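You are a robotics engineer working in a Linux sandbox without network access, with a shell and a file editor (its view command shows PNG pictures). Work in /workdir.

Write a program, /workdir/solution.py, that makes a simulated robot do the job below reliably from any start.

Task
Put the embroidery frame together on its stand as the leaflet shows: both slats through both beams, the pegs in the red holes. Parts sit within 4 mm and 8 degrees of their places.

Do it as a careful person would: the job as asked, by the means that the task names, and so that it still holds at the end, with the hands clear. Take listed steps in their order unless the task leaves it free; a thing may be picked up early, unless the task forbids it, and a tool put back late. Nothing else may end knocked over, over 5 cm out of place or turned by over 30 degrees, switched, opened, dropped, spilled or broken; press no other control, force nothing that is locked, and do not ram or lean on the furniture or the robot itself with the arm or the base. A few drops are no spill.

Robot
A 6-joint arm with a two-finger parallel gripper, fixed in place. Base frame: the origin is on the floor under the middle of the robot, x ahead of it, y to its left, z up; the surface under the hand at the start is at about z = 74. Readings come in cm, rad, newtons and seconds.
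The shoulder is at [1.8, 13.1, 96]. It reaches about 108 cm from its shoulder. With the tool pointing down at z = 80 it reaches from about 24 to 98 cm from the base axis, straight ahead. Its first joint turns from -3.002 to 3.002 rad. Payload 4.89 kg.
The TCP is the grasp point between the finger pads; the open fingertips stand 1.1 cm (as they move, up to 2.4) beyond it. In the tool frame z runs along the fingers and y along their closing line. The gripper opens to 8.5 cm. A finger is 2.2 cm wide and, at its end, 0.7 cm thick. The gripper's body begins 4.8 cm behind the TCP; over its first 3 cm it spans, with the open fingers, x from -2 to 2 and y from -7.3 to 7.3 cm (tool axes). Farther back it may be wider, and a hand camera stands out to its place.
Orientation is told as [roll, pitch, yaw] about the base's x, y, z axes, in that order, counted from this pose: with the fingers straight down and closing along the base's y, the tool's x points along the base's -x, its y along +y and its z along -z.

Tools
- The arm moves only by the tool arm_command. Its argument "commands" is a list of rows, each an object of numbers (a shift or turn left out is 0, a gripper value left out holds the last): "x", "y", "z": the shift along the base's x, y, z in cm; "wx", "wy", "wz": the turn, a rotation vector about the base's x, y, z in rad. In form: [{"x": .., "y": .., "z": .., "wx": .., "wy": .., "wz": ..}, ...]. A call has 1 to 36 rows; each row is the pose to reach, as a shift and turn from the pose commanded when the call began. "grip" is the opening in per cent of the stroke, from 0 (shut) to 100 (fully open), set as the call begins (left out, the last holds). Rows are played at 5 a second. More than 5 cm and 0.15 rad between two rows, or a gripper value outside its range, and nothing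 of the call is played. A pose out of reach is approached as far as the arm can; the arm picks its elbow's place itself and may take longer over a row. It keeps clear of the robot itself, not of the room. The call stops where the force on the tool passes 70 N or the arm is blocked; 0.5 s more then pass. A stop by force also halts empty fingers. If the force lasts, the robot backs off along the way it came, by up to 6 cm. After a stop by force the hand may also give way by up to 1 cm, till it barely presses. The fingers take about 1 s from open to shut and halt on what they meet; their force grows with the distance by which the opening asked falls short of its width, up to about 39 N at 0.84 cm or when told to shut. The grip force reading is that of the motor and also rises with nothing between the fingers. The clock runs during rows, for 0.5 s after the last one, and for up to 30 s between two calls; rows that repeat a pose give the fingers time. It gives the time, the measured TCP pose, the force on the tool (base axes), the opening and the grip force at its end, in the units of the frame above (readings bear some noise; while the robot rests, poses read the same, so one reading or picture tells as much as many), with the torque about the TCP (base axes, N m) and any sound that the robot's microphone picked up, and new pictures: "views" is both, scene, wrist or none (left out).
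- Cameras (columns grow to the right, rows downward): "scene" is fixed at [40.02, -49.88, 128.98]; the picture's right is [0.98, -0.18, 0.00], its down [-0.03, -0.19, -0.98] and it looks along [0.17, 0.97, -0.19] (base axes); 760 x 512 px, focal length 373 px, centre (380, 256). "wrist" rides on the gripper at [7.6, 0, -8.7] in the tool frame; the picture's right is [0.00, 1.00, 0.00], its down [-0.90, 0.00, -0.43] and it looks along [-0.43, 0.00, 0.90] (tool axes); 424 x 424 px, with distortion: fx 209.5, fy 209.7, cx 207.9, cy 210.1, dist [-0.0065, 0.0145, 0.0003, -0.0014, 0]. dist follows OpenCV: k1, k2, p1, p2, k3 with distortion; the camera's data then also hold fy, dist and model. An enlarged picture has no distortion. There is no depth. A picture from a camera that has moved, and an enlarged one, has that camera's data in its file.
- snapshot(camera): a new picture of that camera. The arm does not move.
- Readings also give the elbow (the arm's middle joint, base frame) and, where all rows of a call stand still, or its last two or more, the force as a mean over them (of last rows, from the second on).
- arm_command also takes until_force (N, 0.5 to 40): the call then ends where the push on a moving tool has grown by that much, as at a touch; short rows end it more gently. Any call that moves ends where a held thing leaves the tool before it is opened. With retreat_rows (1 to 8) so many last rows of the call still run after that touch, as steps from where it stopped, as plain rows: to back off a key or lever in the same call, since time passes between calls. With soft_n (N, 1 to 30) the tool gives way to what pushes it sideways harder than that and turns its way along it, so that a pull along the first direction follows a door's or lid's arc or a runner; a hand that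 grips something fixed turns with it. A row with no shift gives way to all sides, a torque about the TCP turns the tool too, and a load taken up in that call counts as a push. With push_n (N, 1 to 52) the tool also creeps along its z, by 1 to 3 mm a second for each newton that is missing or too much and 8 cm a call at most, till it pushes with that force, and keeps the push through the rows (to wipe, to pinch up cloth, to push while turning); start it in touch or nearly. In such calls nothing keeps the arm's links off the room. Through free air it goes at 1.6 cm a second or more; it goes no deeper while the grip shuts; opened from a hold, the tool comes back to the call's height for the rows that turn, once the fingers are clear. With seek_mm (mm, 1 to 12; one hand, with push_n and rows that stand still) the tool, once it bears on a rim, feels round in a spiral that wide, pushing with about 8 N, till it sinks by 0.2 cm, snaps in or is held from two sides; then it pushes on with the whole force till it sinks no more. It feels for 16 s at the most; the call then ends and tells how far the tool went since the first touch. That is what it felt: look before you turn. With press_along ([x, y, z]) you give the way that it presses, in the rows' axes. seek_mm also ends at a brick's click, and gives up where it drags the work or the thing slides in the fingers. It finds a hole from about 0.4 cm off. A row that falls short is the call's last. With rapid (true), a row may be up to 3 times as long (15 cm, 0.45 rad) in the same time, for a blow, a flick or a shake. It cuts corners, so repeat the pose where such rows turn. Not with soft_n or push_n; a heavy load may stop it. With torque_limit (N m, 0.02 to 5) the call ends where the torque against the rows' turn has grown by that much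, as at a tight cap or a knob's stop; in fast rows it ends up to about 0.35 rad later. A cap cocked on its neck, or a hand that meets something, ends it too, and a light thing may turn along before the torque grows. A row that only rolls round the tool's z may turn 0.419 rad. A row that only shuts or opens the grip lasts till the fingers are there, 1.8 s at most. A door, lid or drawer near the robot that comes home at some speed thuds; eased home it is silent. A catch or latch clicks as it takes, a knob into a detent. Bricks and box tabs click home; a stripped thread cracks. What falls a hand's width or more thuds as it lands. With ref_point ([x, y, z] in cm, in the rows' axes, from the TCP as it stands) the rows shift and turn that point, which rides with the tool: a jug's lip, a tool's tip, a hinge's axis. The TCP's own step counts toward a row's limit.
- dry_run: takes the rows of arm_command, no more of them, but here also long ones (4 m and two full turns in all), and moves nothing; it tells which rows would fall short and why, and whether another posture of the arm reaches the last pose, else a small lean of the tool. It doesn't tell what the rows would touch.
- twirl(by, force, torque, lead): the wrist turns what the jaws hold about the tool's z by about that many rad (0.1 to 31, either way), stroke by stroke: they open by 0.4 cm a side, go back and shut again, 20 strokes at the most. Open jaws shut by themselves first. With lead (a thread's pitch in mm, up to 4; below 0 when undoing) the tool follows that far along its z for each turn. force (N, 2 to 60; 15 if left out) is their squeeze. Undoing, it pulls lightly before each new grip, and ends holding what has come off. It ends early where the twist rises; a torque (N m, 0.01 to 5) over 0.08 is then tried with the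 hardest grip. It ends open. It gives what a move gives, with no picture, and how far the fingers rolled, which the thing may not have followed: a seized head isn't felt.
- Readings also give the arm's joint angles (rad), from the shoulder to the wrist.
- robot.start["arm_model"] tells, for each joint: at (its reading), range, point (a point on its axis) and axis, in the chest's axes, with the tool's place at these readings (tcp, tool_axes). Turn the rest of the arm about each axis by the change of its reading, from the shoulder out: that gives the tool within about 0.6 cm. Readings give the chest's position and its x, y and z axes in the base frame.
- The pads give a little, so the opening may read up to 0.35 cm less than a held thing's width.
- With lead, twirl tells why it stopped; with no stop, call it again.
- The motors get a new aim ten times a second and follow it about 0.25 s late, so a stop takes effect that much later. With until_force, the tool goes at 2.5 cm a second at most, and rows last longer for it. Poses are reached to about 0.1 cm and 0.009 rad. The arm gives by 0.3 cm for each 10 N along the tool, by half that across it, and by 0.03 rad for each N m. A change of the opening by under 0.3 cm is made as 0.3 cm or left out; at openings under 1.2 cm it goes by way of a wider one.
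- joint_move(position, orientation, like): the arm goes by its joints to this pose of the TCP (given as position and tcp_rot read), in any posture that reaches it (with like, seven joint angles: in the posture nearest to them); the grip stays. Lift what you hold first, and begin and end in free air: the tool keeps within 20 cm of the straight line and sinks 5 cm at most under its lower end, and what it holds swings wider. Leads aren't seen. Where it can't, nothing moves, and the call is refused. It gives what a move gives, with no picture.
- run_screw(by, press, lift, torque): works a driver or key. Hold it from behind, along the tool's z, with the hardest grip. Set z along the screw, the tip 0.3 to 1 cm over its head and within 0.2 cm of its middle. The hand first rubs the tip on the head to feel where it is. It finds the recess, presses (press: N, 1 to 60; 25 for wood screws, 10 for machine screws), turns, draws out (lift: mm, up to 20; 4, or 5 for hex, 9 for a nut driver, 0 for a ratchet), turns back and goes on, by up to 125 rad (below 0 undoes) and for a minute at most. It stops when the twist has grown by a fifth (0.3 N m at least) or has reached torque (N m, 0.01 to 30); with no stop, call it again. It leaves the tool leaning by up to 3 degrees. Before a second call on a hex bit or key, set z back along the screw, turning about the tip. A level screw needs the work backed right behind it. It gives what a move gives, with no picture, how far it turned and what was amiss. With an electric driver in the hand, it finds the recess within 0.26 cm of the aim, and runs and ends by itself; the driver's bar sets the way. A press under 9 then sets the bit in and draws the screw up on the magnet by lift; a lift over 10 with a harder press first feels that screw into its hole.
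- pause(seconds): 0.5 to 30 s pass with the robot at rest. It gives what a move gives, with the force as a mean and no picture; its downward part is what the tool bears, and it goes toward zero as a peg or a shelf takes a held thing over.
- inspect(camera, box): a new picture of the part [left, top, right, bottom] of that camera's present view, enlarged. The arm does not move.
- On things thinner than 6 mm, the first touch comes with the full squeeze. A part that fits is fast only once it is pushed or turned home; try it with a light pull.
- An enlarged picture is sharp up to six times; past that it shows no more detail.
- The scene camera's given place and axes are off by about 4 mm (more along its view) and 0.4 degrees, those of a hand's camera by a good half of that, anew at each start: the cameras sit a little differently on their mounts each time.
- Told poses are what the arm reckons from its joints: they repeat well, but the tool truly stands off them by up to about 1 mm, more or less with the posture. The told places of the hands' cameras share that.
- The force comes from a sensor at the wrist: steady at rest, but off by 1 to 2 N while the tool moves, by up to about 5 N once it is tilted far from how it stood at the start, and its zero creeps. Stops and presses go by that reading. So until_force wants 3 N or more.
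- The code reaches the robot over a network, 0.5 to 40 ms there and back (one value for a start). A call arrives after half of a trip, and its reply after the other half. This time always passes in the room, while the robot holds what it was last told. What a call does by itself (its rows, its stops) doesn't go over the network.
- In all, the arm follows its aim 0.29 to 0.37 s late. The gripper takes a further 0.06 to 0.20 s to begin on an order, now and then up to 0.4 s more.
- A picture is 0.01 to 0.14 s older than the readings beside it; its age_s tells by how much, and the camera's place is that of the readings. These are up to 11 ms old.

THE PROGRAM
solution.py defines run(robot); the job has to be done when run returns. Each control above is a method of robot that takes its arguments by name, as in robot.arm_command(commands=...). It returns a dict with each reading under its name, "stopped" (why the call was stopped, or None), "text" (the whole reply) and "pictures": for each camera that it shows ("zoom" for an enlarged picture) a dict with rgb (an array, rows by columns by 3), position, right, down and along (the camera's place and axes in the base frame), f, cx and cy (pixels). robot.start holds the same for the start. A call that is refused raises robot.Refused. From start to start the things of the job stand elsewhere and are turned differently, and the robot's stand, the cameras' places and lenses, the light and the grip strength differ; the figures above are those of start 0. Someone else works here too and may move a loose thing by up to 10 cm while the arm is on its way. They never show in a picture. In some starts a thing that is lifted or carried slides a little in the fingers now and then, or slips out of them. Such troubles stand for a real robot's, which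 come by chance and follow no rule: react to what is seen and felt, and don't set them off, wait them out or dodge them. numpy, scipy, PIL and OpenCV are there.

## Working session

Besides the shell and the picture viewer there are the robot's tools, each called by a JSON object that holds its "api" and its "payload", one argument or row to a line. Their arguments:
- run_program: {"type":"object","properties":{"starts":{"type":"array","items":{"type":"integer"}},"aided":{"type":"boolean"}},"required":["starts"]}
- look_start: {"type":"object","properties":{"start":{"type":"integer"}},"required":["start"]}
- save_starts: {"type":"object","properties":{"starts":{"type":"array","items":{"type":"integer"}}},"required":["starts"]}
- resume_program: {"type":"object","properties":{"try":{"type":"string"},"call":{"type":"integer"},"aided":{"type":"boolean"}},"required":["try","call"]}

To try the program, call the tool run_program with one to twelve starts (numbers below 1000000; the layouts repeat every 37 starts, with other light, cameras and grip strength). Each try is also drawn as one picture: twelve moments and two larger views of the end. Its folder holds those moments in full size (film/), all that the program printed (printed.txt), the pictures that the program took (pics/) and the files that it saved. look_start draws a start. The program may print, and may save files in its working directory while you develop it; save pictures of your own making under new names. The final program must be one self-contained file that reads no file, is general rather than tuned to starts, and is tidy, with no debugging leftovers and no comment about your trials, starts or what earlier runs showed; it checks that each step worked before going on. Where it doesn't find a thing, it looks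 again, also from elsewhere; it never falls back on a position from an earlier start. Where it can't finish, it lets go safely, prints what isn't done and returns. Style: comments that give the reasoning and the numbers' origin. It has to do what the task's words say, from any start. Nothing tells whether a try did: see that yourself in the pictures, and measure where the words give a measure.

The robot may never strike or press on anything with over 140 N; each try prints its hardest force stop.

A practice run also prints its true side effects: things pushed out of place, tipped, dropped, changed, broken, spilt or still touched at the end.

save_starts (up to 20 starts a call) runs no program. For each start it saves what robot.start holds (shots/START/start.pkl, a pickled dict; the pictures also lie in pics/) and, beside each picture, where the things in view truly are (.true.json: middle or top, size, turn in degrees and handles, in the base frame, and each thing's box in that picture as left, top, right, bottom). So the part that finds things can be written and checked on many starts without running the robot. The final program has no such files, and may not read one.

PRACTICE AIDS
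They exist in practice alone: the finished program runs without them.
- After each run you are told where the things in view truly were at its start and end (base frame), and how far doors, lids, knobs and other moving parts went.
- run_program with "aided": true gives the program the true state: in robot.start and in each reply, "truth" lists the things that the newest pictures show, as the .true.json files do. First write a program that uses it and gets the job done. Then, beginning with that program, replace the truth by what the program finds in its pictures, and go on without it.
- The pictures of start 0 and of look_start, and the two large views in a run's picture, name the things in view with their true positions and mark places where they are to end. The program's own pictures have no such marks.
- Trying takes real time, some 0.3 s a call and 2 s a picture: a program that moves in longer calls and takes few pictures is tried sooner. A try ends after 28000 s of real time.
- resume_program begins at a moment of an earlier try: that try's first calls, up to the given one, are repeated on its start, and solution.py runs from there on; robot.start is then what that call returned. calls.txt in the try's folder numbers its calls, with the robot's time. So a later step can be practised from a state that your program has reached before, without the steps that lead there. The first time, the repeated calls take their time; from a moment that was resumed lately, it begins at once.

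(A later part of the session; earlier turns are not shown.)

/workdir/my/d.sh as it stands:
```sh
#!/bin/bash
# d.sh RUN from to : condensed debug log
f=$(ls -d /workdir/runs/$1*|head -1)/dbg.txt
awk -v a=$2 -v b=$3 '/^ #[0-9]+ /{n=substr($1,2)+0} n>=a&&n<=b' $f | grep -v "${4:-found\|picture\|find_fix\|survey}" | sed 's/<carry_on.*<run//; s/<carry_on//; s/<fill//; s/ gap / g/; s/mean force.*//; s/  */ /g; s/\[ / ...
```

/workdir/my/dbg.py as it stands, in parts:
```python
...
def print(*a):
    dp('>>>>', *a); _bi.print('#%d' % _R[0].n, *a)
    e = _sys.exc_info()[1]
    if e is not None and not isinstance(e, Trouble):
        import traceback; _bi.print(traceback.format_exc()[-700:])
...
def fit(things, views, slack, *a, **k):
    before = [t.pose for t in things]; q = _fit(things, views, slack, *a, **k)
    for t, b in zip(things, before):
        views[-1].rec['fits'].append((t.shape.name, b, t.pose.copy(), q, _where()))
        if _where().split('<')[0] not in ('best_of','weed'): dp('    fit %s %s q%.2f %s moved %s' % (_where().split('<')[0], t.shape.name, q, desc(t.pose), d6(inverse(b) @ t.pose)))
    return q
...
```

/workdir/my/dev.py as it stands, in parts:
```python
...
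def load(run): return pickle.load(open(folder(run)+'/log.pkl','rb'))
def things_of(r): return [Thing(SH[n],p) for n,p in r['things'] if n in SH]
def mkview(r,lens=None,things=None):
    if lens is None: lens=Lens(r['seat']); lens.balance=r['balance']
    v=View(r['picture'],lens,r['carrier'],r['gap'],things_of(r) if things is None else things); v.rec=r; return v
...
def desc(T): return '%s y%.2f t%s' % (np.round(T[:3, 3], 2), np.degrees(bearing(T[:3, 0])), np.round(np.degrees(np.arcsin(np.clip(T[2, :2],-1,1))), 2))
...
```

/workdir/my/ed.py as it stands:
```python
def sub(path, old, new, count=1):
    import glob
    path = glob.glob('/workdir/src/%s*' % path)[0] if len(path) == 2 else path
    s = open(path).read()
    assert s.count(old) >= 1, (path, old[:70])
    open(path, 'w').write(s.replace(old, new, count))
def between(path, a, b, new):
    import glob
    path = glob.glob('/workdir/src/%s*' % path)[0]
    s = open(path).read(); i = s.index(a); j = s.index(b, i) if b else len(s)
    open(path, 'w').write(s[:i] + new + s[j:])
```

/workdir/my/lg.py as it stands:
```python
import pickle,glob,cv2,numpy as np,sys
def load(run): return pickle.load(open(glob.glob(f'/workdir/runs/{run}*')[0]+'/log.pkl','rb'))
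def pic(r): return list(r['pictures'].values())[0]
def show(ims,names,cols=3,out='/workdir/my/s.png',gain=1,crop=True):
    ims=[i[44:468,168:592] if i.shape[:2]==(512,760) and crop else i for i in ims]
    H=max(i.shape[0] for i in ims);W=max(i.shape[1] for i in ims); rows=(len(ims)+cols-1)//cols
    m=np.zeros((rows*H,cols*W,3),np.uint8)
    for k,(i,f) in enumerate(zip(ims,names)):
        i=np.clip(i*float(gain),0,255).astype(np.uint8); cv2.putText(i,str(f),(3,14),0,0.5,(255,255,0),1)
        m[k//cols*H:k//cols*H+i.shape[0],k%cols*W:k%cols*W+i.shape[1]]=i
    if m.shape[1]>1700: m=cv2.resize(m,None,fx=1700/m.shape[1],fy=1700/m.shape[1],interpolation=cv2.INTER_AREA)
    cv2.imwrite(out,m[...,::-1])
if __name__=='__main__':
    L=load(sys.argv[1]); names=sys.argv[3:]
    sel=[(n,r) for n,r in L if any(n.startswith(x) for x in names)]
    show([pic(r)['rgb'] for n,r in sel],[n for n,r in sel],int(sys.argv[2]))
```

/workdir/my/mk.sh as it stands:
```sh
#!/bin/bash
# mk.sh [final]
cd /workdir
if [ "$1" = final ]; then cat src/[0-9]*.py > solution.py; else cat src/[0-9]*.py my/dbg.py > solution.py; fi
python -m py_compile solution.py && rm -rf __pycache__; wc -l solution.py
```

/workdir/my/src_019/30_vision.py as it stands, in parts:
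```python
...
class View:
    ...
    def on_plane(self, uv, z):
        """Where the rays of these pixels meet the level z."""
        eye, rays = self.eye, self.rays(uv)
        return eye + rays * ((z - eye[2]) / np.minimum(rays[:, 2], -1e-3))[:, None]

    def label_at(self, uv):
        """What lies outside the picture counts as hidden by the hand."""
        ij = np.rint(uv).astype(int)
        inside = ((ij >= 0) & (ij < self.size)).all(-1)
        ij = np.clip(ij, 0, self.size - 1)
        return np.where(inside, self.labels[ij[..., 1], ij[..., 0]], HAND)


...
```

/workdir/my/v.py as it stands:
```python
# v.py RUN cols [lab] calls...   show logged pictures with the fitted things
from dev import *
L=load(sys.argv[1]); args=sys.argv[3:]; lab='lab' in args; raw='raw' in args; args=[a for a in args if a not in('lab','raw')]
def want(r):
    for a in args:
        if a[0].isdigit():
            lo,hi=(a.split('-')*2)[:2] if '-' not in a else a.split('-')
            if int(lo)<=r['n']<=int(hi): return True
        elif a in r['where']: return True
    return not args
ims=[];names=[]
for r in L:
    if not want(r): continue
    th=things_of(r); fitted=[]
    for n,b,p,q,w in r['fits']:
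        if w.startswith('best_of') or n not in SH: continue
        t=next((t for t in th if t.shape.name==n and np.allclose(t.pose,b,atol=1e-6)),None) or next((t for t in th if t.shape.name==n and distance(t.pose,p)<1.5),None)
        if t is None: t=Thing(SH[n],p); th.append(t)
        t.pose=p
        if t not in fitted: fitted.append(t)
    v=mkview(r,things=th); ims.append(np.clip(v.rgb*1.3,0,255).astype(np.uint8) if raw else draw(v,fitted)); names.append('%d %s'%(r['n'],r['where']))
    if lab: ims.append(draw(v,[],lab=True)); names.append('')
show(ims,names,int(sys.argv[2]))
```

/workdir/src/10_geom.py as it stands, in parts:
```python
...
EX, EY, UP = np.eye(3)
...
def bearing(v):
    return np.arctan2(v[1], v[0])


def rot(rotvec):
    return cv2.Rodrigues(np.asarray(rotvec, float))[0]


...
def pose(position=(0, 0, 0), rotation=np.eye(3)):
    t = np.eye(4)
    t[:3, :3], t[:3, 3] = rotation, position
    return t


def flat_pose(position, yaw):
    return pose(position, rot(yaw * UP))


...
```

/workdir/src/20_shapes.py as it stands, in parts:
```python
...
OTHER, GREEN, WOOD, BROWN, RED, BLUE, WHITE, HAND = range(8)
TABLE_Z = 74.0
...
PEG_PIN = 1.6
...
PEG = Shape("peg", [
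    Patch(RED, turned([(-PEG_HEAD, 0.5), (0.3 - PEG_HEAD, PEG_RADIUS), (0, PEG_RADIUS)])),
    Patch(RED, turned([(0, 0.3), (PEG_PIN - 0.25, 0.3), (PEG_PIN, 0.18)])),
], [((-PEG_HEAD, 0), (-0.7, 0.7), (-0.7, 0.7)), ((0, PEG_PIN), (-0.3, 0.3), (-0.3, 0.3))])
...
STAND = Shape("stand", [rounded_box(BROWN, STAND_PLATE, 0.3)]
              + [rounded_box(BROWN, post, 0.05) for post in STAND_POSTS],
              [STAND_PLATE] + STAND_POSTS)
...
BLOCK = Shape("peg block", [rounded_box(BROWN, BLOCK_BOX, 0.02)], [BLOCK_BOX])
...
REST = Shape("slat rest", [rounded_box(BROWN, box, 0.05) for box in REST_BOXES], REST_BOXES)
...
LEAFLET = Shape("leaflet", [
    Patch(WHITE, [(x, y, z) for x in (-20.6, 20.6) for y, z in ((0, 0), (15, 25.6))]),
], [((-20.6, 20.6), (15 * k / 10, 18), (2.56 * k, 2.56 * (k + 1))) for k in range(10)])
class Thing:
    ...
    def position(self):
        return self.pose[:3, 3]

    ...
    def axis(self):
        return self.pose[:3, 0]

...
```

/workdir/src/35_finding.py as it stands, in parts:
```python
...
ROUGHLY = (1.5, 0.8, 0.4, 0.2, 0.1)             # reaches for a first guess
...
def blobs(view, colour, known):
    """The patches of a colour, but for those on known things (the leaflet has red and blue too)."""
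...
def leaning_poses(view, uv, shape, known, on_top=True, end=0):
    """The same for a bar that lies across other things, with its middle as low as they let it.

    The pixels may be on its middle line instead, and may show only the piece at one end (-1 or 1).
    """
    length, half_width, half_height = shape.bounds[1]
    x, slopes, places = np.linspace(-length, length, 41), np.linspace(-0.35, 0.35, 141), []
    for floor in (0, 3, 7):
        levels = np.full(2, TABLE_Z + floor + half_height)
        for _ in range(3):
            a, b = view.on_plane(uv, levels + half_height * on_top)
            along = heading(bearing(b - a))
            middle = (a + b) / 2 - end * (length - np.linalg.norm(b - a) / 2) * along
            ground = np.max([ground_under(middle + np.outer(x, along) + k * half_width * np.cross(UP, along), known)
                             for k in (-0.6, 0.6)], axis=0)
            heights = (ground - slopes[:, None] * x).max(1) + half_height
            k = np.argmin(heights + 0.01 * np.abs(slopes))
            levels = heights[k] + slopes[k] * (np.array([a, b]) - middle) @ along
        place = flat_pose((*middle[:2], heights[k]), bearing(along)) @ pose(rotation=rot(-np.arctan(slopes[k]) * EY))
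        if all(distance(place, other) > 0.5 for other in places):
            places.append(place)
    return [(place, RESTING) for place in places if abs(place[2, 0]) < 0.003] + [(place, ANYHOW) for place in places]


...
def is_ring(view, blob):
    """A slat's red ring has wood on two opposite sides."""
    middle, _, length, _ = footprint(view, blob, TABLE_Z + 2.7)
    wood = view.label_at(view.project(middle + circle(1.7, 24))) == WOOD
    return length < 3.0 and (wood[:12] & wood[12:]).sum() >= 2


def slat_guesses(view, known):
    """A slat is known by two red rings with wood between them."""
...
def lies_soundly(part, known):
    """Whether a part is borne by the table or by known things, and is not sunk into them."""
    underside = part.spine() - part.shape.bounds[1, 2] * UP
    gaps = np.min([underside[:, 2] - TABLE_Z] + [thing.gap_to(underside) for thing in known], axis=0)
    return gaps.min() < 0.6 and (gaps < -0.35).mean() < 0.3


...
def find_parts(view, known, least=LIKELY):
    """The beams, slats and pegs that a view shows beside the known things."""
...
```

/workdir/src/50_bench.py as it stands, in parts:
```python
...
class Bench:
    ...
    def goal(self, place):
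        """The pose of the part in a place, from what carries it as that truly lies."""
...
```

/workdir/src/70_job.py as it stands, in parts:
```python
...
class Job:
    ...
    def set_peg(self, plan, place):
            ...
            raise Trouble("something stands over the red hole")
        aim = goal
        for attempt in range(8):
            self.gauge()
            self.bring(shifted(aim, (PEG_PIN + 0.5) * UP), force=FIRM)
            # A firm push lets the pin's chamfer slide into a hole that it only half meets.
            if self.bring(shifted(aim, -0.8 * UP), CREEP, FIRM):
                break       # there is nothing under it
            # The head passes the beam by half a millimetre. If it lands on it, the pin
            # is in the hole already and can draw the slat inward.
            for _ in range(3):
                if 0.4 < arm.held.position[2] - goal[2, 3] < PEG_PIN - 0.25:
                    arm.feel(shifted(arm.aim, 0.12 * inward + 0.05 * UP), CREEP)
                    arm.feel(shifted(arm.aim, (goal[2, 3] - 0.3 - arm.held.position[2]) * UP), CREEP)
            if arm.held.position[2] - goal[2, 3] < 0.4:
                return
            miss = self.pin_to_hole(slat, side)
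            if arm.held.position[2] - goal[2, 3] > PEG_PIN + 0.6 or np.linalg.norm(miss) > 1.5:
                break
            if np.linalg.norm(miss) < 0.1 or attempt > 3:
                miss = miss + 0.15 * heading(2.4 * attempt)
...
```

```bash
cd /workdir; for r in 020_start18 020_start9 021_start15 021_start30 022_start41; do echo "-- $r"; grep -B4 -A7 "fit pin_to_hole" runs/$r/dbg.txt | grep -v picture | sed 's/<carry_on.*<run//; s/<carry_on//; s/ gap / g/; s/mean force.*//; s/  */ /g; s/\[ /[/g; s/stopped in //' | cut -c1-140; done
```

```text
-- 020_start18
 fit measure peg q0.73 [57.23 57.73 82.4 ] y-176.61 t[-89.97 -0.03] moved [0.03 -0.03 -0. ] [-0. 0. -0.18]
 #235 t595 bring<set_peg<advance r2 [58.23, 56.04, 85.02] g1.37 F[-0.8, -1.1, -1.7] 
 #236 t597 bring<set_peg<advance r21 [58.27, 56.0, 84.6] g1.37 F[-0.8, -1.4, -0.7] row 8: TOUCH
 fit pin_to_hole slat q0.98 [61.67 53.47 79.55] y136.70 t[-0. -0.] moved [0.04 -0.01 0. ] [-0. 0. 0.]
 #238 t598 set_peg<advance r3 [58.25, 55.99, 85.38] g1.37 F[-0.7, -1.1, -2.8] 
 fit measure peg q0.87 [57.24 57.72 82.44] y92.83 t[-89.66 0.17] moved [0. -0.01 -0. ] [-0. 0. 0.12]
 #240 t600 bring<set_peg<advance r2 [58.3, 55.68, 84.96] g1.37 F[-0.5, -0.5, -2.6] 
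 #241 t604 bring<set_peg<advance r21 [58.28, 55.67, 83.05] g1.37 F[-0.9, -1.2, -1.2] row 21: TOUCH
 #242 t606 release<advance r2 [58.28, 55.67, 83.05] g2.35 F[-0.9, -1.7, -1.9] 
 #243 t608 rise<travel<look r8 [58.29, 55.66, 86.05] g2.35 F[-0.7, -1.2, -2.6] 
-- 020_start9
 fit measure peg q1.00 [66.79 54.79 82.43] y72.03 t[-89.6 -0.38] moved [-0. 0.03 -0. ] [-0. 0. -0.61]
 #214 t533 bring<set_peg<advance r2 [65.11, 55.85, 84.97] g1.39 F[-0.8, 0.5, 0.1] 
 #215 t535 bring<set_peg<advance r21 [65.1, 55.84, 84.51] g1.39 F[0.8, 0.3, 0.7] row 10: TOUCH
 fit pin_to_hole slat q0.99 [61.63 58.31 79.55] y147.27 t[-0. -0.] moved [0.06 -0.09 0. ] [-0. 0. 0.]
 #217 t537 set_peg<advance r3 [65.1, 55.84, 85.31] g1.39 F[0.3, -0.1, -1.3] 
 fit measure peg q0.99 [66.79 54.77 82.35] y-114.80 t[-89.86 0.14] moved [0. 0. -0.] [-0. 0. 0.05]
 #219 t538 bring<set_peg<advance r2 [65.09, 56.06, 84.93] g1.39 F[-0.7, 0.1, -1.3] 
 #220 t543 bring<set_peg<advance r21 [65.15, 56.09, 82.88] g1.39 F[-0.4, -1.9, 5.1] 
 #221 t545 release<advance r2 [65.15, 56.09, 82.89] g2.38 F[0.2, -0.7, -0.5] 
 #222 t547 rise<travel<look r8 [65.16, 56.06, 86.02] g2.38 F[-0.7, -0.2, -1.1] 
-- 021_start15
 fit measure peg q1.00 [38.37 48.03 82.43] y10.17 t[-89.24 0.74] moved [-0.02 -0.02 -0. ] [-0. 0. 0.66]
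 #160 t393 bring<set_peg<advance r2 [39.27, 46.25, 84.91] g1.40 F[2.5, 0.1, -0.7] 
 #161 t395 bring<set_peg<advance r26 [39.27, 46.23, 84.43] g1.40 F[2.8, 0.1, 0.3] row 8: TOUCH
 fit pin_to_hole slat q1.00 [42.07 43.02 79.55] y127.29 t[-0. 0.] moved [-0.04 0.12 -0. ] [0. 0. -0.]
 #163 t396 set_peg<advance r3 [39.25, 46.23, 85.31] g1.40 F[2.9, 0.5, -1.1] 
 fit measure peg q0.96 [38.44 48.05 82.43] y59.93 t[-89.79 0.16] moved [-0. 0. -0.] [-0. 0. -0.11]
 #165 t398 bring<set_peg<advance r2 [39.08, 46.16, 84.9] g1.40 F[2.4, 0.1, -0.5] 
 #166 t402 bring<set_peg<advance r26 [39.13, 46.16, 82.83] g1.40 F[2.7, 0.1, -0.3] row 22: TOUCH
 #167 t404 release<advance r2 [39.13, 46.17, 82.83] g2.35 F[2.8, 0.3, -0.6] 
 #168 t406 rise<travel<look r8 [39.09, 46.14, 86.04] g2.35 F[3.0, 0.6, -1.1] 
-- 021_start30
 fit measure peg q0.68 [50.15 56.82 82.58] y-141.18 t[-89.11 -0.89] moved [-0.16 -0.08 -0. ] [0. 0. -0.67]
 #341 t849 bring<set_peg<advance r3 [51.39, 55.26, 84.76] g1.36 F[-2.9, -0.5, 0.1] 
 #342 t851 bring<set_peg<advance r26 [51.43, 55.2, 84.37] g1.36 F[-1.5, 0.6, 0.6] row 7: TOUCH
 fit pin_to_hole slat q0.97 [55.07 52.83 79.55] y141.04 t[-0. -0.] moved [-0.07 0.06 -0. ] [-0. 0. 0.]
 #344 t852 set_peg<advance r3 [51.41, 55.24, 85.15] g1.36 F[-1.9, 0.0, -0.4] 
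 fit measure peg q0.71 [50.2 56.81 82.45] y-178.05 t[-89.67 -0.27] moved [-0.01 -0.01 -0. ] [0. 0. -0.01]
 #346 t854 bring<set_peg<advance r3 [51.59, 54.94, 84.71] g1.36 F[-2.2, 0.3, -1.0] 
 #347 t858 bring<set_peg<advance r26 [51.59, 54.95, 82.85] g1.36 F[-2.2, -0.7, 0.8] row 20: TOUCH
 #348 t860 release<advance r2 [51.59, 54.95, 82.85] g2.36 F[-2.6, -0.8, 0.2] 
 #349 t862 rise<travel<look r8 [51.59, 55.0, 85.99] g2.36 F[-2.5, 0.1, -0.8] 
-- 022_start41
 fit measure peg q0.96 [68.81 47.64 82.4 ] y-117.94 t[-88.67 1.32] moved [0.01 -0.04 -0. ] [0. 0. 0.94]
 #238 t581 bring<set_peg<advance r2 [67.24, 48.63, 85.12] g1.40 F[-1.2, 0.6, -1.4] 
 #239 t583 bring<set_peg<advance r26 [67.2, 48.65, 84.64] g1.40 F[-0.7, 1.0, -0.4] row 9: TOUCH
 fit pin_to_hole slat q1.00 [63.96 51.36 79.55] y144.07 t[-0. -0.] moved [-0.1 -0.16 0. ] [-0. 0. -0.]
 #241 t585 set_peg<advance r3 [67.24, 48.65, 85.44] g1.40 F[-0.4, -0.6, -1.6] 
 fit measure peg q1.00 [68.84 47.61 82.42] y-50.82 t[-89.56 0.11] moved [-0. 0. -0.] [0. 0. -0.03]
 #243 t586 bring<set_peg<advance r2 [67.24, 48.84, 85.06] g1.40 F[-0.4, 0.4, -1.0] 
 #244 t591 bring<set_peg<advance r26 [67.28, 48.87, 83.03] g1.40 F[-1.4, 0.4, -0.7] row 23: TOUCH
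 #245 t592 release<advance r2 [67.28, 48.87, 83.03] g2.36 F[-1.1, 0.0, -1.7] 
 #246 t594 rise<travel<look r8 [67.24, 48.87, 86.06] g2.36 F[-0.7, 0.2, -2.5] 
```

```bash
cd /workdir; my/d.sh 022_start39 325 345 | cut -c1-150 | head -30;  my/d.sh 022_start39 138 146 | cut -c1-150; grep "== seat" runs/022_start39/dbg.txt; grep "fit calib" runs/022_start39/dbg.txt | cut -c1-150
```

```text
 #325 t741 travel<look<check_frame r15 [63.9, 55.85, 102.11] g8.51 F[0.0, 0.5, 0.2] 
 fit check_frame stand q0.72 [57.9 59.06 74. ] y50.63 t[0. 0] moved [0.03 0.13 0 ] [0 0 0]
 fit review beam q0.86 [64.57 53.72 79.77] y50.44 t[-0.05 -0.37] moved [0.11 -0.1 0.22] [-0.37 0.05 -0.19]
 fit review beam q0.88 [64.55 53.71 79.55] y50.62 t[0. 0] moved [0.09 -0.09 0 ] [0 0 -0.01]
 fit review beam q0.88 [51.34 64.36 79.67] y50.54 t[0.11 -0.76] moved [-0.06 -0.01 0.12] [-0.76 -0.11 -0.09]
 fit review beam q0.92 [51.29 64.4 79.55] y50.60 t[0. 0] moved [-0.06 0.04 0 ] [0 0 -0.03]
 fit review slat q0.90 [52.72 52.92 79.57] y141.07 t[-0.28 5.12] moved [0.13 -0.06 0.02] [5.12 0.28 -0.08]
 fit review slat q0.92 [52.75 52.91 79.55] y141.03 t[0 0] moved [0.1 -0.08 0 ] [0. 0 -0.11]
 fit review slat q0.99 [63.11 65.24 79.46] y141.24 t[0.11 -0.42] moved [-0.08 0.03 -0.09] [-0.42 -0.11 0.1 ]
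 fit review slat q0.98 [63.11 65.19 79.55] y141.22 t[0 0] moved [-0.11 0.06 0 ] [0 0 0.09]
 fit review peg q0.87 [57.54 49.08 80.01] y49.46 t[-89.22 -0.78] moved [-0.06 -0.03 0.07] [-0.01 0.02 -0.78]
 fit review peg q0.87 [57.5 49.05 79.95] y-45.06 t[-90. 0] moved [0 0.02 0.08] [0 0 0]
 fit review peg q1.00 [48.05 56.87 79.95] y47.50 t[-88.22 -1.77] moved [0 -0.12 -0.06] [-0.11 0.11 -1.77]
 fit review peg q0.97 [48. 56.81 79.95] y-44.75 t[-90. 0] moved [0. -0.04 -0.05] [0. 0 0]
 fit review peg q0.94 [67.86 61.3 79.96] y-87.85 t[-89.41 0.45] moved [-0.01 0.06 0.06] [-0.02 0.39 0.45]
 fit review peg q0.94 [67.86 61.33 79.95] y-34.78 t[-90. 0] moved [0 0.04 0.08] [0 0 0]
 fit review peg q0.00 [58.28 69.08 79.95] y-34.96 t[-90. 0] moved [0. 0 0.] [0. 0 0.]
 #327 t747 travel<look<scan r17 [37.02, 74.81, 89.52] g8.51 F[0.7, 0.4, -0.6] 
 fit look_closely peg q1.00 [37.92 77.56 74.7 ] y32.30 t[0 0] moved [0 0 0] [0 0 -0.01]
== take peg at [37.92 77.56 74.7 ] y32.30 t[0 0] cost 1.1 along -2.0 fingers [0.77 0 -0.64] g3.0 goal [58.28 69.08 79.95] y-34.96 t[-90. 0]
 #329 t755 travel<take<advance r31 [35.3, 75.88, 85.98] g8.51 F[1.0, 0.0, 0.1] 
 fit measure peg q1.00 [37.97 77.48 74.7 ] y32.49 t[0 0] moved [0. -0.1 0 ] [0. 0 0.2]
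 #331 t760 take<advance r20 [35.36, 75.81, 76.52] g2.99 F[1.9, 0.3, 0.0] 
 fit measure peg q1.00 [37.95 77.45 74.7 ] y32.81 t[0 0] moved [-0.03 -0.01 0 ] [0. 0 0.32]
 #333 t761 close_on<take<advance r2 [35.36, 75.8, 76.52] g1.36 F[1.5, 0.3, -0.6] 
 in hand off [0.02 0 0.04] [0.07 0.13 0.2 ]
 #334 t766 rise<travel<set_peg r22 [35.42, 75.76, 86.95] g1.36 F[1.4, 0.0, 0.0] 
 #335 t772 travel<set_peg<advance r25 [59.68, 67.9, 89.07] g1.36 F[0.4, 0.5, -1.2] 
 #336 t775 bring<set_peg<advance r9 [59.68, 67.91, 85.5] g1.36 F[1.0, 0.0, -0.7] 
 fit measure peg q1.00 [58.19 68.96 82.41] y-122.41 t[-89.57 -0.43] moved [0.02 -0.09 0 ] [0. 0 -0.41]
 #138 t321 close_on<take<advance r2 [27.75, 67.11, 76.61] g1.41 F[0.0, 0.2, -0.4] 
 in hand off [-0.04 0.05 -0.05] [-0.07 0.08 0.13]
 #139 t326 rise<travel<set_peg r23 [27.74, 67.09, 87.19] g1.41 F[0.7, 1.0, -1.3] 
 #140 t331 travel<set_peg<advance r23 [56.2, 50.29, 89.18] g1.41 F[1.2, 0.8, 0.8] 
 #141 t334 bring<set_peg<advance r9 [56.22, 50.31, 85.55] g1.41 F[1.3, 2.0, 1.0] 
 fit measure peg q1.00 [57.73 49.15 82.54] y-133.78 t[-88.84 1.16] moved [0. -0.09 0 ] [0. 0 1.03]
 #143 t335 bring<set_peg<advance r2 [56.12, 50.22, 85.12] g1.41 F[1.5, 1.2, 0.8] 
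 #144 t340 bring<set_peg<advance r26 [56.12, 50.23, 83.08] g1.41 F[1.7, 0.7, 1.6] row 23: TOUCH
 #145 t342 release<advance r2 [56.13, 50.22, 83.09] g2.44 F[1.3, 0.3, 0.8] 
 #146 t344 rise<travel<look r8 [56.09, 50.21, 86.1] g2.44 F[1.2, 1.2, 0.8] 
== seat [-0.13  0.18  0.18] [ 0.0012 -0.0055  0.0004]
    fit calibrate slat q1.00 [75.53 26.28 76.3 ] y-28.91 t[-0.  0.] moved [0.3  0.02 0.  ] [ 0.    0.   -0.02]
    fit calibrate slat q0.99 [75.53 26.28 76.3 ] y-28.93 t[-0.01 -0.  ] moved [-0.  0.  0.] [-0.    0.01 -0.02]
    fit calibrate slat q1.00 [75.53 26.28 76.3 ] y-28.88 t[-0.02  0.  ] moved [-0. -0. -0.] [0.   0.01 0.05]
    fit calibrate slat q1.00 [75.53 26.28 76.3 ] y-28.90 t[-0.02  0.  ] moved [0. 0. 0.] [-0.   -0.   -0.02]
    fit calibrate slat q0.99 [75.53 26.28 76.3 ] y-28.90 t[-0.01  0.  ] moved [ 0. -0.  0.] [ 0.   -0.01 -0.  ]
    fit calibrate slat q1.00 [75.53 26.28 76.3 ] y-28.92 t[-0.    0.01] moved [ 0. -0. -0.] [ 0.   -0.01 -0.02]
```

```bash
cd /workdir; grep -l " set_peg<[a-z_<]* r1[0-9] " runs/*/dbg.txt; my/d.sh 022_start39 337 341 | cut -c1-150 | head -5; my/d.sh 022_start44 170 215 "picture\|find_fix\|survey\|review" | cut -c1-220
```

```text
runs/014_start0/dbg.txt
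runs/014_start8/dbg.txt
runs/019_start12/dbg.txt
runs/019_start20/dbg.txt
runs/019_start22/dbg.txt
runs/019_start29/dbg.txt
runs/019_start3/dbg.txt
runs/019_start34/dbg.txt
runs/019_start36/dbg.txt
runs/020_start10/dbg.txt
runs/020_start11/dbg.txt
runs/020_start12/dbg.txt
runs/020_start14/dbg.txt
runs/020_start4/dbg.txt
runs/020_start5/dbg.txt
runs/020_start9/dbg.txt
runs/021_start15/dbg.txt
runs/021_start19/dbg.txt
runs/021_start24/dbg.txt
runs/021_start25/dbg.txt
runs/021_start26/dbg.txt
runs/021_start32/dbg.txt
runs/021_start33/dbg.txt
runs/022_start21/dbg.txt
runs/022_start35/dbg.txt
runs/022_start40/dbg.txt
runs/022_start42/dbg.txt
runs/022_start44/dbg.txt
runs/022_start45/dbg.txt
runs/022_start95/dbg.txt
 fit measure peg q1.00 [58.19 68.96 82.41] y-122.41 t[-89.57 -0.43] moved [0.02 -0.09 0 ] [0. 0 -0.41]
 #338 t776 bring<set_peg<advance r2 [59.75, 67.93, 85.17] g1.36 F[0.3, 0.0, -0.2] 
 #339 t781 bring<set_peg<advance r26 [59.75, 67.95, 83.18] g1.36 F[0.7, -0.4, 0.2] row 22: TOUCH
 #340 t782 release<advance r2 [59.75, 67.95, 83.18] g2.35 F[0.5, -0.4, -1.1] 
 #341 t784 rise<travel<look r7 [59.74, 67.95, 86.01] g2.35 F[0.0, 0.2, -1.3] 
 #170 t390 travel<look<check_frame r16 [66.21, 50.98, 103.03] g8.53 F[-1.5, -1.3, -0.4] 
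 fit check_frame stand q0.88 [67.57 52.1 74. ] y48.45 t[0 0] moved [-0.14 0 0. ] [0. 0 -0.11]
 #172 t394 travel<look<check_frame r15 [69.54, 46.31, 102.3] g8.53 F[-1.6, -1.1, 0.1] 
 fit check_frame stand q0.93 [67.54 52.12 74. ] y48.53 t[0. 0] moved [-0.01 0.03 0 ] [0. 0 0.09]
 #174 t399 travel<look<scan r16 [91.21, 34.23, 93.66] g8.53 F[-0.8, -1.3, 0.4] 
 found slat [98.71 37.31 76.3 ] y110.39 t[0. 0] q0.95 | loose pppps
 fit look_closely slat q0.95 [98.71 37.31 76.3 ] y110.39 t[0. 0] moved [0. 0 0] [0 0 0]
== take slat at [98.71 37.31 76.3 ] y-69.61 t[0 0] cost 5.5 along 12.4 fingers [0. 0.47 -0.88] g4.2 goal [67.54 52.12 81.5 ] y-41.47 t[0 0]
 #176 t411 travel<take<fetch r19 [102.38, 25.49, 87.75] g8.53 F[0.0, -0.6, -0.9] 
 fit measure slat q0.98 [98.74 37.36 76.3 ] y-69.49 t[0 0] moved [-0.04 0.04 0 ] [0. 0 0.12]
 #178 t416 take<fetch<advance r22 [102.41, 25.46, 77.64] g4.24 F[0.3, 0.1, -0.3] 
 fit measure slat q0.99 [98.74 37.31 76.3 ] y-69.42 t[0 0] moved [0.05 -0.02 0 ] [0. 0 0.08]
 #180 t418 close_on<take<fetch r2 [102.48, 25.48, 77.67] g2.67 F[0.3, 0.4, -0.1] 
 in hand off [0.02 -0.05 -0.09] [0.44 -0.29 0.06]
 #181 t423 rise<travel<lay_by r21 [102.47, 25.47, 87.58] g2.65 F[0.2, -0.3, -1.3] 
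 #182 t426 travel<lay_by<fetch r10 [76.31, 43.44, 87.89] g2.32 F[1.3, -3.3, 4.9] 
 #183 t427 bring<lay_by<fetch r9 [76.19, 43.64, 86.9] g0.68 F[0.3, -0.3, -0.4] row 5: TOUCH
>>>> Looking again, for the slat slipped out of the fingers.
 #184 t428 rise<let_go r3 [76.31, 43.55, 87.93] g0.00 F[-0.3, 0.2, -0.2] row 3: the held thing left the tool; the commanded pose is now the measured one
 #185 t429 rise<let_go r2 [76.17, 43.69, 87.89] g0.00 F[0.2, 0.2, 0.0] 
 found | loose pppp
 found peg [26.69 68.25 74.7 ] y-33.58 t[0. 0] q0.73; peg [37.86 61.34 74.7 ] y-39.25 t[0. 0] q0.81; peg [45.15 60.46 74.7 ] y-92.66 t[0. 0] q0.86; peg [51.28 71.01 74.7 ] y90.98 t[0 0] q0.8
 found peg [26.86 68.19 74.7 ] y-31.23 t[0. 0] q0.78; peg [37.93 61.32 74.7 ] y-38.00 t[0. 0] q0.73; peg [45.28 60.37 74.7 ] y-89.10 t[0. 0] q0.79; peg [51.34 70.81 74.7 ] y91.87 t[0 0] q0.7
 found peg [35.53 63.06 74.7 ] y143.05 t[0 0] q0.70; peg [45.11 60.33 74.7 ] y-95.58 t[0. 0] q0.79; peg [26.84 68.04 74.7 ] y-32.90 t[0 0] q0.79; peg [51.2 67.87 74.7 ] y-93.90 t[0. 0] q0.61
 found peg [45.08 60.4 74.7 ] y-91.06 t[0. 0] q0.79; peg [35.56 62.97 74.7 ] y145.98 t[0. 0] q0.72; peg [51.16 70.6 74.7 ] y92.61 t[0 0] q0.70; peg [24.3 69.67 74.7 ] y148.49 t[0 0] q0.65 | 
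 #196 t451 travel<look<check_frame r20 [65.68, 51.14, 103.0] g8.53 F[-1.6, -0.6, -0.4] 
 fit check_frame stand q0.96 [67.1 52.37 74. ] y50.16 t[0 0] moved [-0.08 0.05 0 ] [0 0 0.14]
 #198 t455 travel<look<check_frame r15 [69.15, 46.72, 102.34] g8.53 F[-0.8, -0.9, 0.0] 
 fit check_frame stand q0.79 [67.11 52.36 74. ] y50.21 t[0. 0] moved [-0.01 -0.02 0 ] [0 0 0.05]
>>>> Looking again, for no slat is to be had.
 found | loose pppp
 found peg [36.48 62.84 74.7 ] y136.65 t[0 0] q0.73; peg [45.26 60.57 74.7 ] y-91.34 t[0. 0] q0.94; peg [51.38 70.94 74.7 ] y90.37 t[0 0] q0.87 | loose pppp
 found peg [26.83 68.11 74.7 ] y-32.91 t[0. 0] q0.84; peg [37.85 61.27 74.7 ] y-39.67 t[0. 0] q0.90; peg [45.2 60.47 74.7 ] y-91.01 t[0. 0] q0.92; peg [51.43 71.02 74.7 ] y87.05 t[0 0] q1.00
 found peg [37.89 61.33 74.7 ] y-34.82 t[0 0] q0.85; peg [26.86 68.08 74.7 ] y-31.79 t[0. 0] q0.82; peg [45.22 60.35 74.7 ] y-91.06 t[0. 0] q0.78; peg [51.3 70.56 74.7 ] y91.84 t[0 0] q0.73 
 found peg [45.05 60.38 74.7 ] y-92.40 t[0 0] q0.71; peg [37.72 61.31 74.7 ] y-37.89 t[0 0] q0.83; peg [26.64 68.12 74.7 ] y-32.69 t[0 0] q0.78; peg [51.14 70.63 74.7 ] y91.04 t[0. 0] q0.82 
 #210 t476 travel<look<check_frame r16 [65.64, 51.05, 102.97] g8.53 F[-1.5, -0.5, -0.5] 
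 fit check_frame stand q0.84 [67.09 52.37 74. ] y50.16 t[0. 0] moved [0.04 0.02 0 ] [0. 0 0.14]
 #212 t480 travel<look<check_frame r15 [69.02, 46.62, 102.33] g8.53 F[-0.4, -1.1, -0.1] 
 fit check_frame stand q0.81 [67.09 52.35 74. ] y50.18 t[0. 0] moved [-0.01 -0.02 0 ] [0. 0 0.02]
 #214 t485 travel<look<scan r16 [76.87, 59.32, 100.9] g8.53 F[-0.3, -1.0, -1.2] 
 found | loose pppps
 fit look_closely slat on edge q0.27 [85.83 66.24 85.72] y77.04 t[17.03 -0.74] moved [-0.28 -0.34 0.21] [1.27 1.23 -0.65]
```

View /workdir/runs/022_start44/film.png

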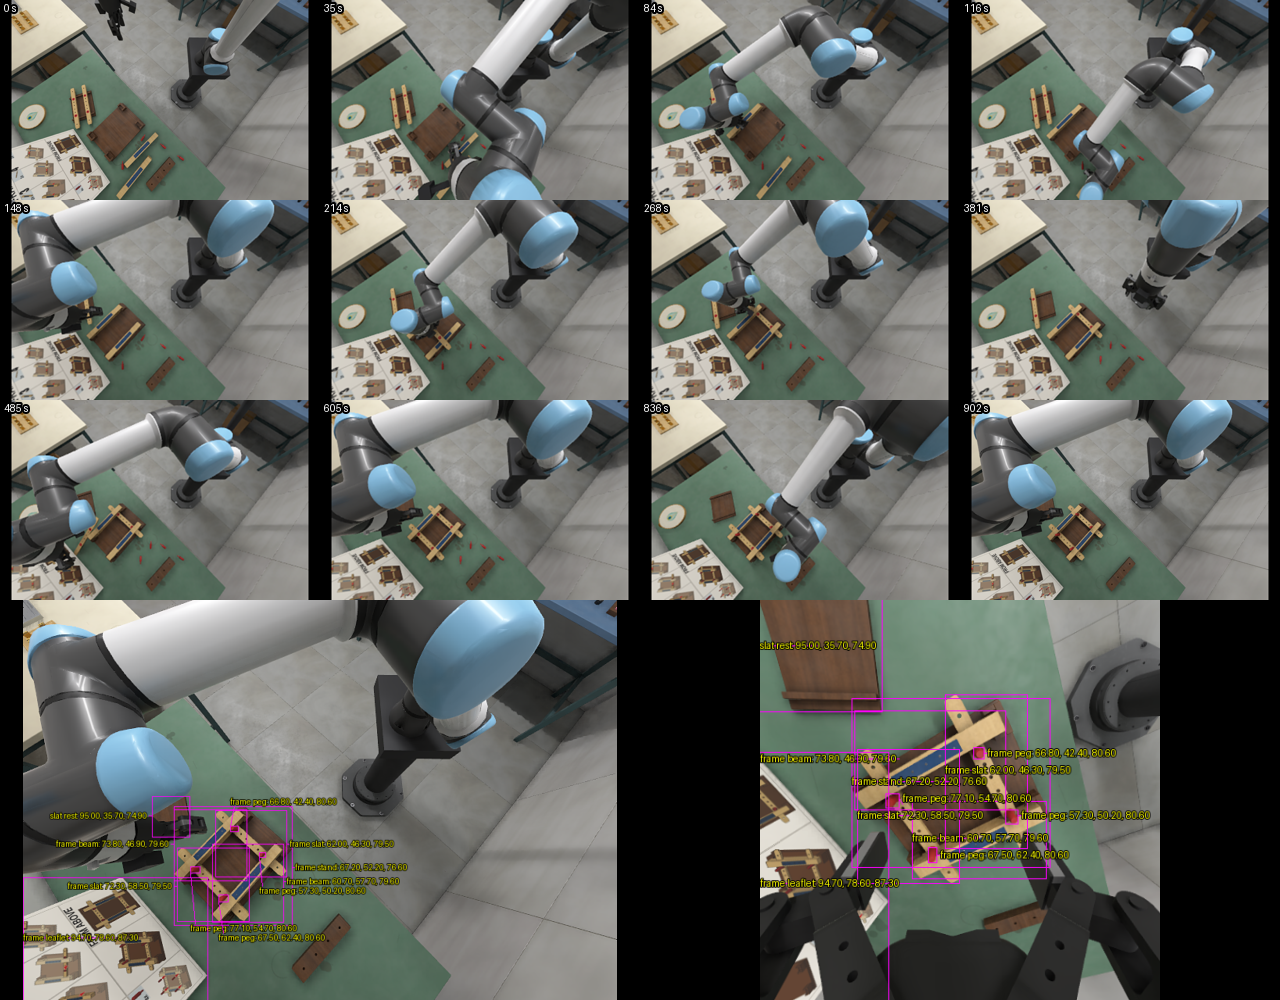

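```bash
cd /workdir; my/d.sh 022_start44 214 240 "picture\|find_fix\|survey\|review" | cut -c1-200; cd my; python v.py 022_start44 3 raw 179 189 191 197 199 211
```

```text
 #214 t485 travel<look<scan r16 [76.87, 59.32, 100.9] g8.53 F[-0.3, -1.0, -1.2] 
 found | loose pppps
 fit look_closely slat on edge q0.27 [85.83 66.24 85.72] y77.04 t[17.03 -0.74] moved [-0.28 -0.34 0.21] [1.27 1.23 -0.65]
 #216 t487 travel<look<look_closely r4 [79.34, 56.13, 100.63] g8.53 F[-1.1, -0.9, -1.1] 
 #218 t489 travel<look<look_closely r10 [71.98, 65.74, 98.86] g8.53 F[0.1, 0.2, 0.3] 
 fit look_closely slat on edge q0.16 [86.39 65.83 85.28] y78.17 t[23.22 0.74] moved [-0.4 -0.64 -0.35] [1.97 -6.19 1.07]
 #220 t493 travel<look<scan r14 [76.84, 61.78, 101.3] g8.53 F[-0.3, -0.7, -0.7] 
 found slat [85.2 56.18 78.76] y53.59 t[-18.86 -1.79] q0.79 | loose pppps
 #222 t498 travel<look<scan r16 [78.65, 51.5, 96.07] g8.53 F[-0.1, -0.3, 0.2] 
 found | loose pppps
 fit look_closely slat q0.90 [84.96 56.21 79.54] y52.95 t[-20.94 0.41] moved [-0.36 0.19 0.71] [2.56 2.09 -0.58]
 #224 t500 travel<look<look_closely r8 [83.67, 43.59, 93.85] g8.53 F[0.0, -1.3, -1.3] 
 #226 t504 travel<look<look_closely r15 [72.54, 60.22, 93.57] g8.53 F[0.0, 0.3, 0.2] 
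 fit look_closely slat q0.94 [84.93 56.21 79.61] y53.00 t[-20.89 1.56] moved [-0.04 0.03 0.06] [1.21 -0.05 0.05]
== take slat at [84.93 56.21 79.61] y53.00 t[-20.89 1.56] cost 3.3 along -12.4 fingers [0.34 0 -0.94] g4.2 goal [67.09 52.35 81.5 ] y-39.82 t[0 0]
 #228 t513 travel<take<fetch r31 [78.1, 47.12, 85.83] g8.53 F[-0.5, -1.4, 0.4] 
 fit measure slat q1.00 [84.87 56.19 79.63] y52.97 t[-20.89 1.55] moved [-0.06 0.04 0 ] [0. 0 -0.03]
 #230 t515 take<fetch<advance r2 [78.09, 47.12, 85.84] g4.24 F[-0.4, -1.2, 0.4] 
 fit measure slat q1.00 [84.86 56.18 79.63] y52.92 t[-20.89 1.54] moved [-0.01 0 0 ] [0. 0 -0.04]
 #232 t517 close_on<take<fetch r2 [78.1, 47.12, 85.84] g2.59 F[0.5, -1.1, -0.2] 
 in hand off [-0.08 0.02 -0.07] [0.63 0.21 -0.07]
 #233 t522 rise<travel<lay_by r23 [78.04, 47.09, 96.49] g2.59 F[-0.7, -0.3, -0.6] 
 #234 t530 travel<lay_by<fetch r36 [61.34, 57.09, 102.55] g2.59 F[-0.2, -0.9, -0.5] 
 #235 t534 travel<lay_by<fetch r15 [57.27, 60.49, 87.12] g2.59 F[-0.8, -0.7, 0.3] 
 #236 t536 bring<lay_by<fetch r8 [57.26, 60.53, 84.08] g2.59 F[-0.4, -0.7, -0.1] 
 #237 t539 bring<lay_by<fetch r11 [57.28, 60.5, 83.38] g2.59 F[-0.3, -0.1, 1.1] row 10: TOUCH
 #238 t540 release<lay_by<fetch r2 [57.28, 60.5, 83.38] g3.59 F[-0.5, 0.0, 0.6] 
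 #239 t543 rise<travel<look r7 [57.29, 60.52, 85.92] g3.59 F[-0.3, -0.7, -0.5] 
 #240 t548 travel<look<scan r20 [66.54, 51.87, 100.59] g8.48 F[-1.4, -0.8, -0.3] 
```

View /workdir/my/s.png

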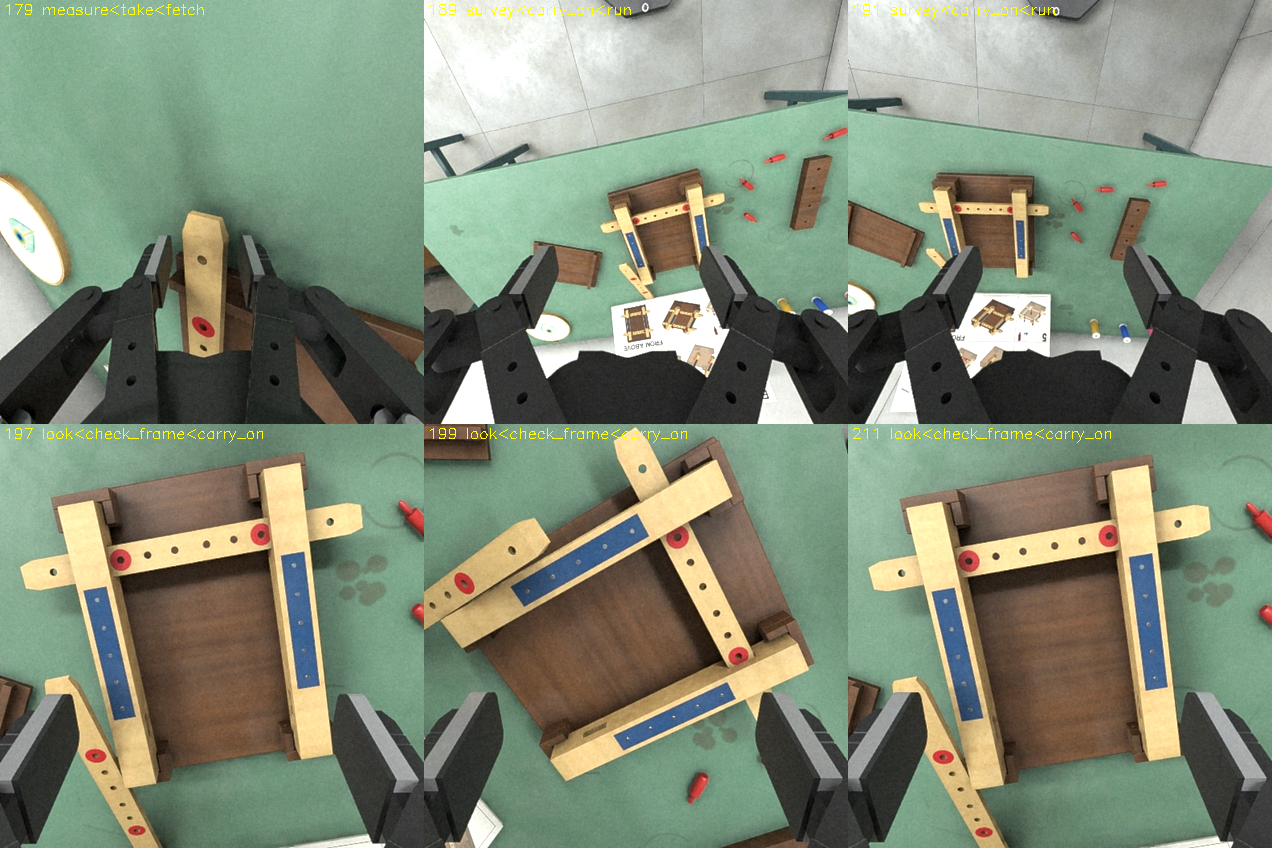

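```bash
cd /workdir; cat my/dev.py; cat > /tmp/e.py <<'EOF'
import sys; sys.path.insert(0,'my')
from ed import *
sub('35', '''    x, slopes, places = np.linspace(-length, length, 41), np.linspace(-0.35, 0.35, 141), []
''', '''    x, tilts, places = np.linspace(-length, length, 41), np.linspace(-0.7, 0.7, 281)[:, None], []
''')
sub('35', '''            heights = (ground - slopes[:, None] * x).max(1) + half_height
            k = np.argmin(heights + 0.01 * np.abs(slopes))
            levels = heights[k] + slopes[k] * (np.array([a, b]) - middle) @ along
        place = flat_pose((*middle[:2], heights[k]), bearing(along)) @ pose(rotation=rot(-np.arctan(slopes[k]) * EY))
''', '''            heights = (np.interp(x * np.cos(tilts), x, ground) - x * np.sin(tilts)).max(1) + half_height
            k = np.argmin(heights + 0.01 * np.abs(tilts[:, 0]))
            levels = heights[k] + np.tan(tilts[k]) * ((np.array([a, b]) - middle) @ along)
        place = flat_pose((*middle[:2], heights[k]), bearing(along)) @ pose(rotation=rot(-tilts[k] * EY))
''')
sub('70', '''            # The head passes the beam by half a millimetre. If it lands on it, the pin
            # is in the hole already and can draw the slat inward.
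            for _ in range(3):
                if 0.4 < arm.held.position[2] - goal[2, 3] < PEG_PIN - 0.25:
''', '''            # The head passes the beam by half a millimetre. If it lands on it, the pin is
            # 4 mm deep in the hole already and can draw the slat inward. That height is
            # too near to that of a pin on the slat to tell them apart, so both are drawn.
            for _ in range(3):
                if 0.4 < arm.held.position[2] - goal[2, 3] < PEG_PIN + 0.3:
''')
EOF
python /tmp/e.py; my/mk.sh; cat > my/t15.py <<'EOF'
# t15.py RUN calls : what find_parts sees in logged pictures
from dev import *
L=load(sys.argv[1])
for r in L:
    if str(r['n']) in sys.argv[2:]:
        ref=next(q for q in L if q['n']>=r['n'] and q['things'])
        th=[t for t in things_of(ref) if t.shape in (STAND,REST,BLOCK,LEAFLET) or t.position[2]>79 and t.shape is not PEG and abs(t.axis[2])<.02]
        v=mkview(r,things=th); f=find_parts(v,th)
        print(r['n'],[(t.shape.name,desc(t.pose),round(t.share,2)) for t in f if t.shape is not PEG])
EOF
cd my; python t15.py 022_start44 187 189 191 193 195 197 199 201 203 205 207 209 211 221
```

```text
import sys,glob,pickle; sys.path.insert(0,'/workdir/my')
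from lg import show
def lib(upto='99'):
    return ''.join(open(f).read() for f in sorted(glob.glob('/workdir/src/[0-9]*.py')) if f.split('/')[-1][:2]<=upto)
exec(compile(lib(),'lib','exec'))
np.set_printoptions(suppress=True,linewidth=200)
SH={s.name:s for s in (BEAM,SLAT,PEG,STAND,BLOCK,REST,LEAFLET,*RIGHTED)}
def folder(run): return sorted(glob.glob(f'/workdir/runs/{run}' if '_' in run else f'/workdir/runs/{run}*'))[0]
def load(run): return pickle.load(open(folder(run)+'/log.pkl','rb'))
def things_of(r): return [Thing(SH[n],p) for n,p in r['things'] if n in SH]
def mkview(r,lens=None,things=None):
    if lens is None: lens=Lens(r['seat']); lens.balance=r['balance']
    v=View(r['picture'],lens,r['carrier'],r['gap'],things_of(r) if things is None else things); v.rec=r; return v
PAL=np.array([[90,90,90],[0,140,0],[240,200,100],[110,60,20],[255,0,0],[0,0,255],[255,255,255],[0,0,0]],np.uint8)
def draw(v,things,reach=0.1,lab=False):
    im=PAL[v.labels].copy() if lab else np.clip(v.rgb*1.3,0,255).astype(np.uint8)
    if not lab: im[v.labels==HAND]=im[v.labels==HAND]//2+np.array([30,0,40],np.uint8)
    for t in things:
        s=outline_samples(v,t)
        if not s or not len(s[0]): continue
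        own,at,n,r,c=s; sc=v.f/np.linalg.norm(t.position-v.camera[:3,3]); off=find_edges(v,at,n,c,max(1.5,reach*sc))
        for a,o in zip(at,off): cv2.circle(im,(int(a[0]*16),int(a[1]*16)),12,(255,0,255) if np.isnan(o) else (0,255,255) if abs(o)<max(1.2,.06*sc) else (255,255,0),-1,cv2.LINE_AA,4)
    return im
def desc(T): return '%s y%.2f t%s' % (np.round(T[:3, 3], 2), np.degrees(bearing(T[:3, 0])), np.round(np.degrees(np.arcsin(np.clip(T[2, :2],-1,1))), 2))
def d6(T): return '%s %s' % (np.round(T[:3, 3], 2), np.round(np.degrees(rotvec(T)), 2))
1982 solution.py
187 []
189 []
191 []
193 []
195 []
197 []
199 []
201 []
203 []
205 []
207 []
209 []
211 []
221 [('slat', '[85.2  56.18 78.76] y53.59 t[-18.86  -1.79]', np.float64(0.79))]
```

```bash
cd /workdir/my; cat > t16.py <<'EOF'
from dev import *
L=load(sys.argv[1])
for r in L:
    if str(r['n']) in sys.argv[2:]:
        ref=next(q for q in L if q['n']>=r['n'] and q['things'])
        th=[t for t in things_of(ref) if t.shape in (STAND,REST,BLOCK,LEAFLET) or t.position[2]>79 and t.shape is not PEG and abs(t.axis[2])<.02]
        v=mkview(r,things=th)
        bl=list(blobs(v,RED,th)); print(r['n'],[(b.mean(0).round(),len(b),is_ring(v,b)) for b in bl])
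        rings=[b.mean(0) for b in bl if is_ring(v,b)]
        for pair in itertools.combinations(rings,2):
            a,b=v.on_plane(pair,TABLE_Z+2.7); between=v.label_at(np.linspace(*pair,30)[3:-3]); print('  ',np.linalg.norm(a-b),(between==WOOD).mean())
        for s,g in slat_guesses(v,th):
            for p,sl in g:
                t=Thing(s,p); q=fit([t],[v],sl,ROUGHLY); print('    ',desc(p),'->',desc(t.pose),round(q,2),lies_soundly(t,th))
EOF
python t16.py 022_start44 189 197 203 211 221; python v.py 022_start44 3 raw 187 201 203 205 215 221
```

```text
189 [(array([413., 133.]), 105, False), (array([352., 158.]), 81, False), (array([323., 185.]), 61, False), (array([325., 217.]), 47, False)]
197 [(array([413.,  93.]), 398, False), (array([419., 187.]), 158, np.False_), (array([ 95., 331.]), 203, np.True_), (array([136., 406.]), 112, np.True_)]
   9.905116368128386 0.9583333333333334
203 [(array([418., 113.]), 71, np.False_), (array([394., 149.]), 111, False), (array([404., 189.]), 91, False)]
211 [(array([413.,  95.]), 390, False), (array([418., 189.]), 162, np.False_), (array([ 95., 333.]), 205, np.True_), (array([136., 408.]), 115, np.True_)]
   9.90233117388677 0.9583333333333334
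221 [(array([324.,  76.]), 357, np.True_), (array([240., 151.]), 126, np.True_)]
   11.636372674341208 0.9583333333333334
     [85.99 56.07 76.3 ] y59.55 t[0. 0.] -> [86.26 56.3  76.3 ] y60.58 t[-0. -0.] 0.42 True
     [84.02 55.89 81.5 ] y59.55 t[0. 0.] -> [84.02 56.06 81.5 ] y60.66 t[ 0. -0.] 0.16 False
     [86.71 56.14 74.4 ] y59.55 t[0. 0.] -> [86.87 56.03 74.4 ] y60.68 t[ 0. -0.] 0.62 True
     [84.76 55.96 79.55] y59.55 t[0. 0.] -> [84.47 55.44 79.55] y60.57 t[-0.  0.] 0.22 True
     [84.74 55.95 79.6 ] y59.55 t[0. 0.] -> [84.44 55.42 79.6 ] y60.58 t[-0.  0.] 0.22 True
     [85.92 56.03 76.43] y60.23 t[2.29 0.  ] -> [85.64 56.15 77.64] y54.93 t[-15.39  -2.97] 0.86 True
     [84.74 55.95 79.6 ] y59.55 t[0. 0.] -> [85.2  56.18 78.76] y53.59 t[-18.86  -1.79] 0.87 True
```

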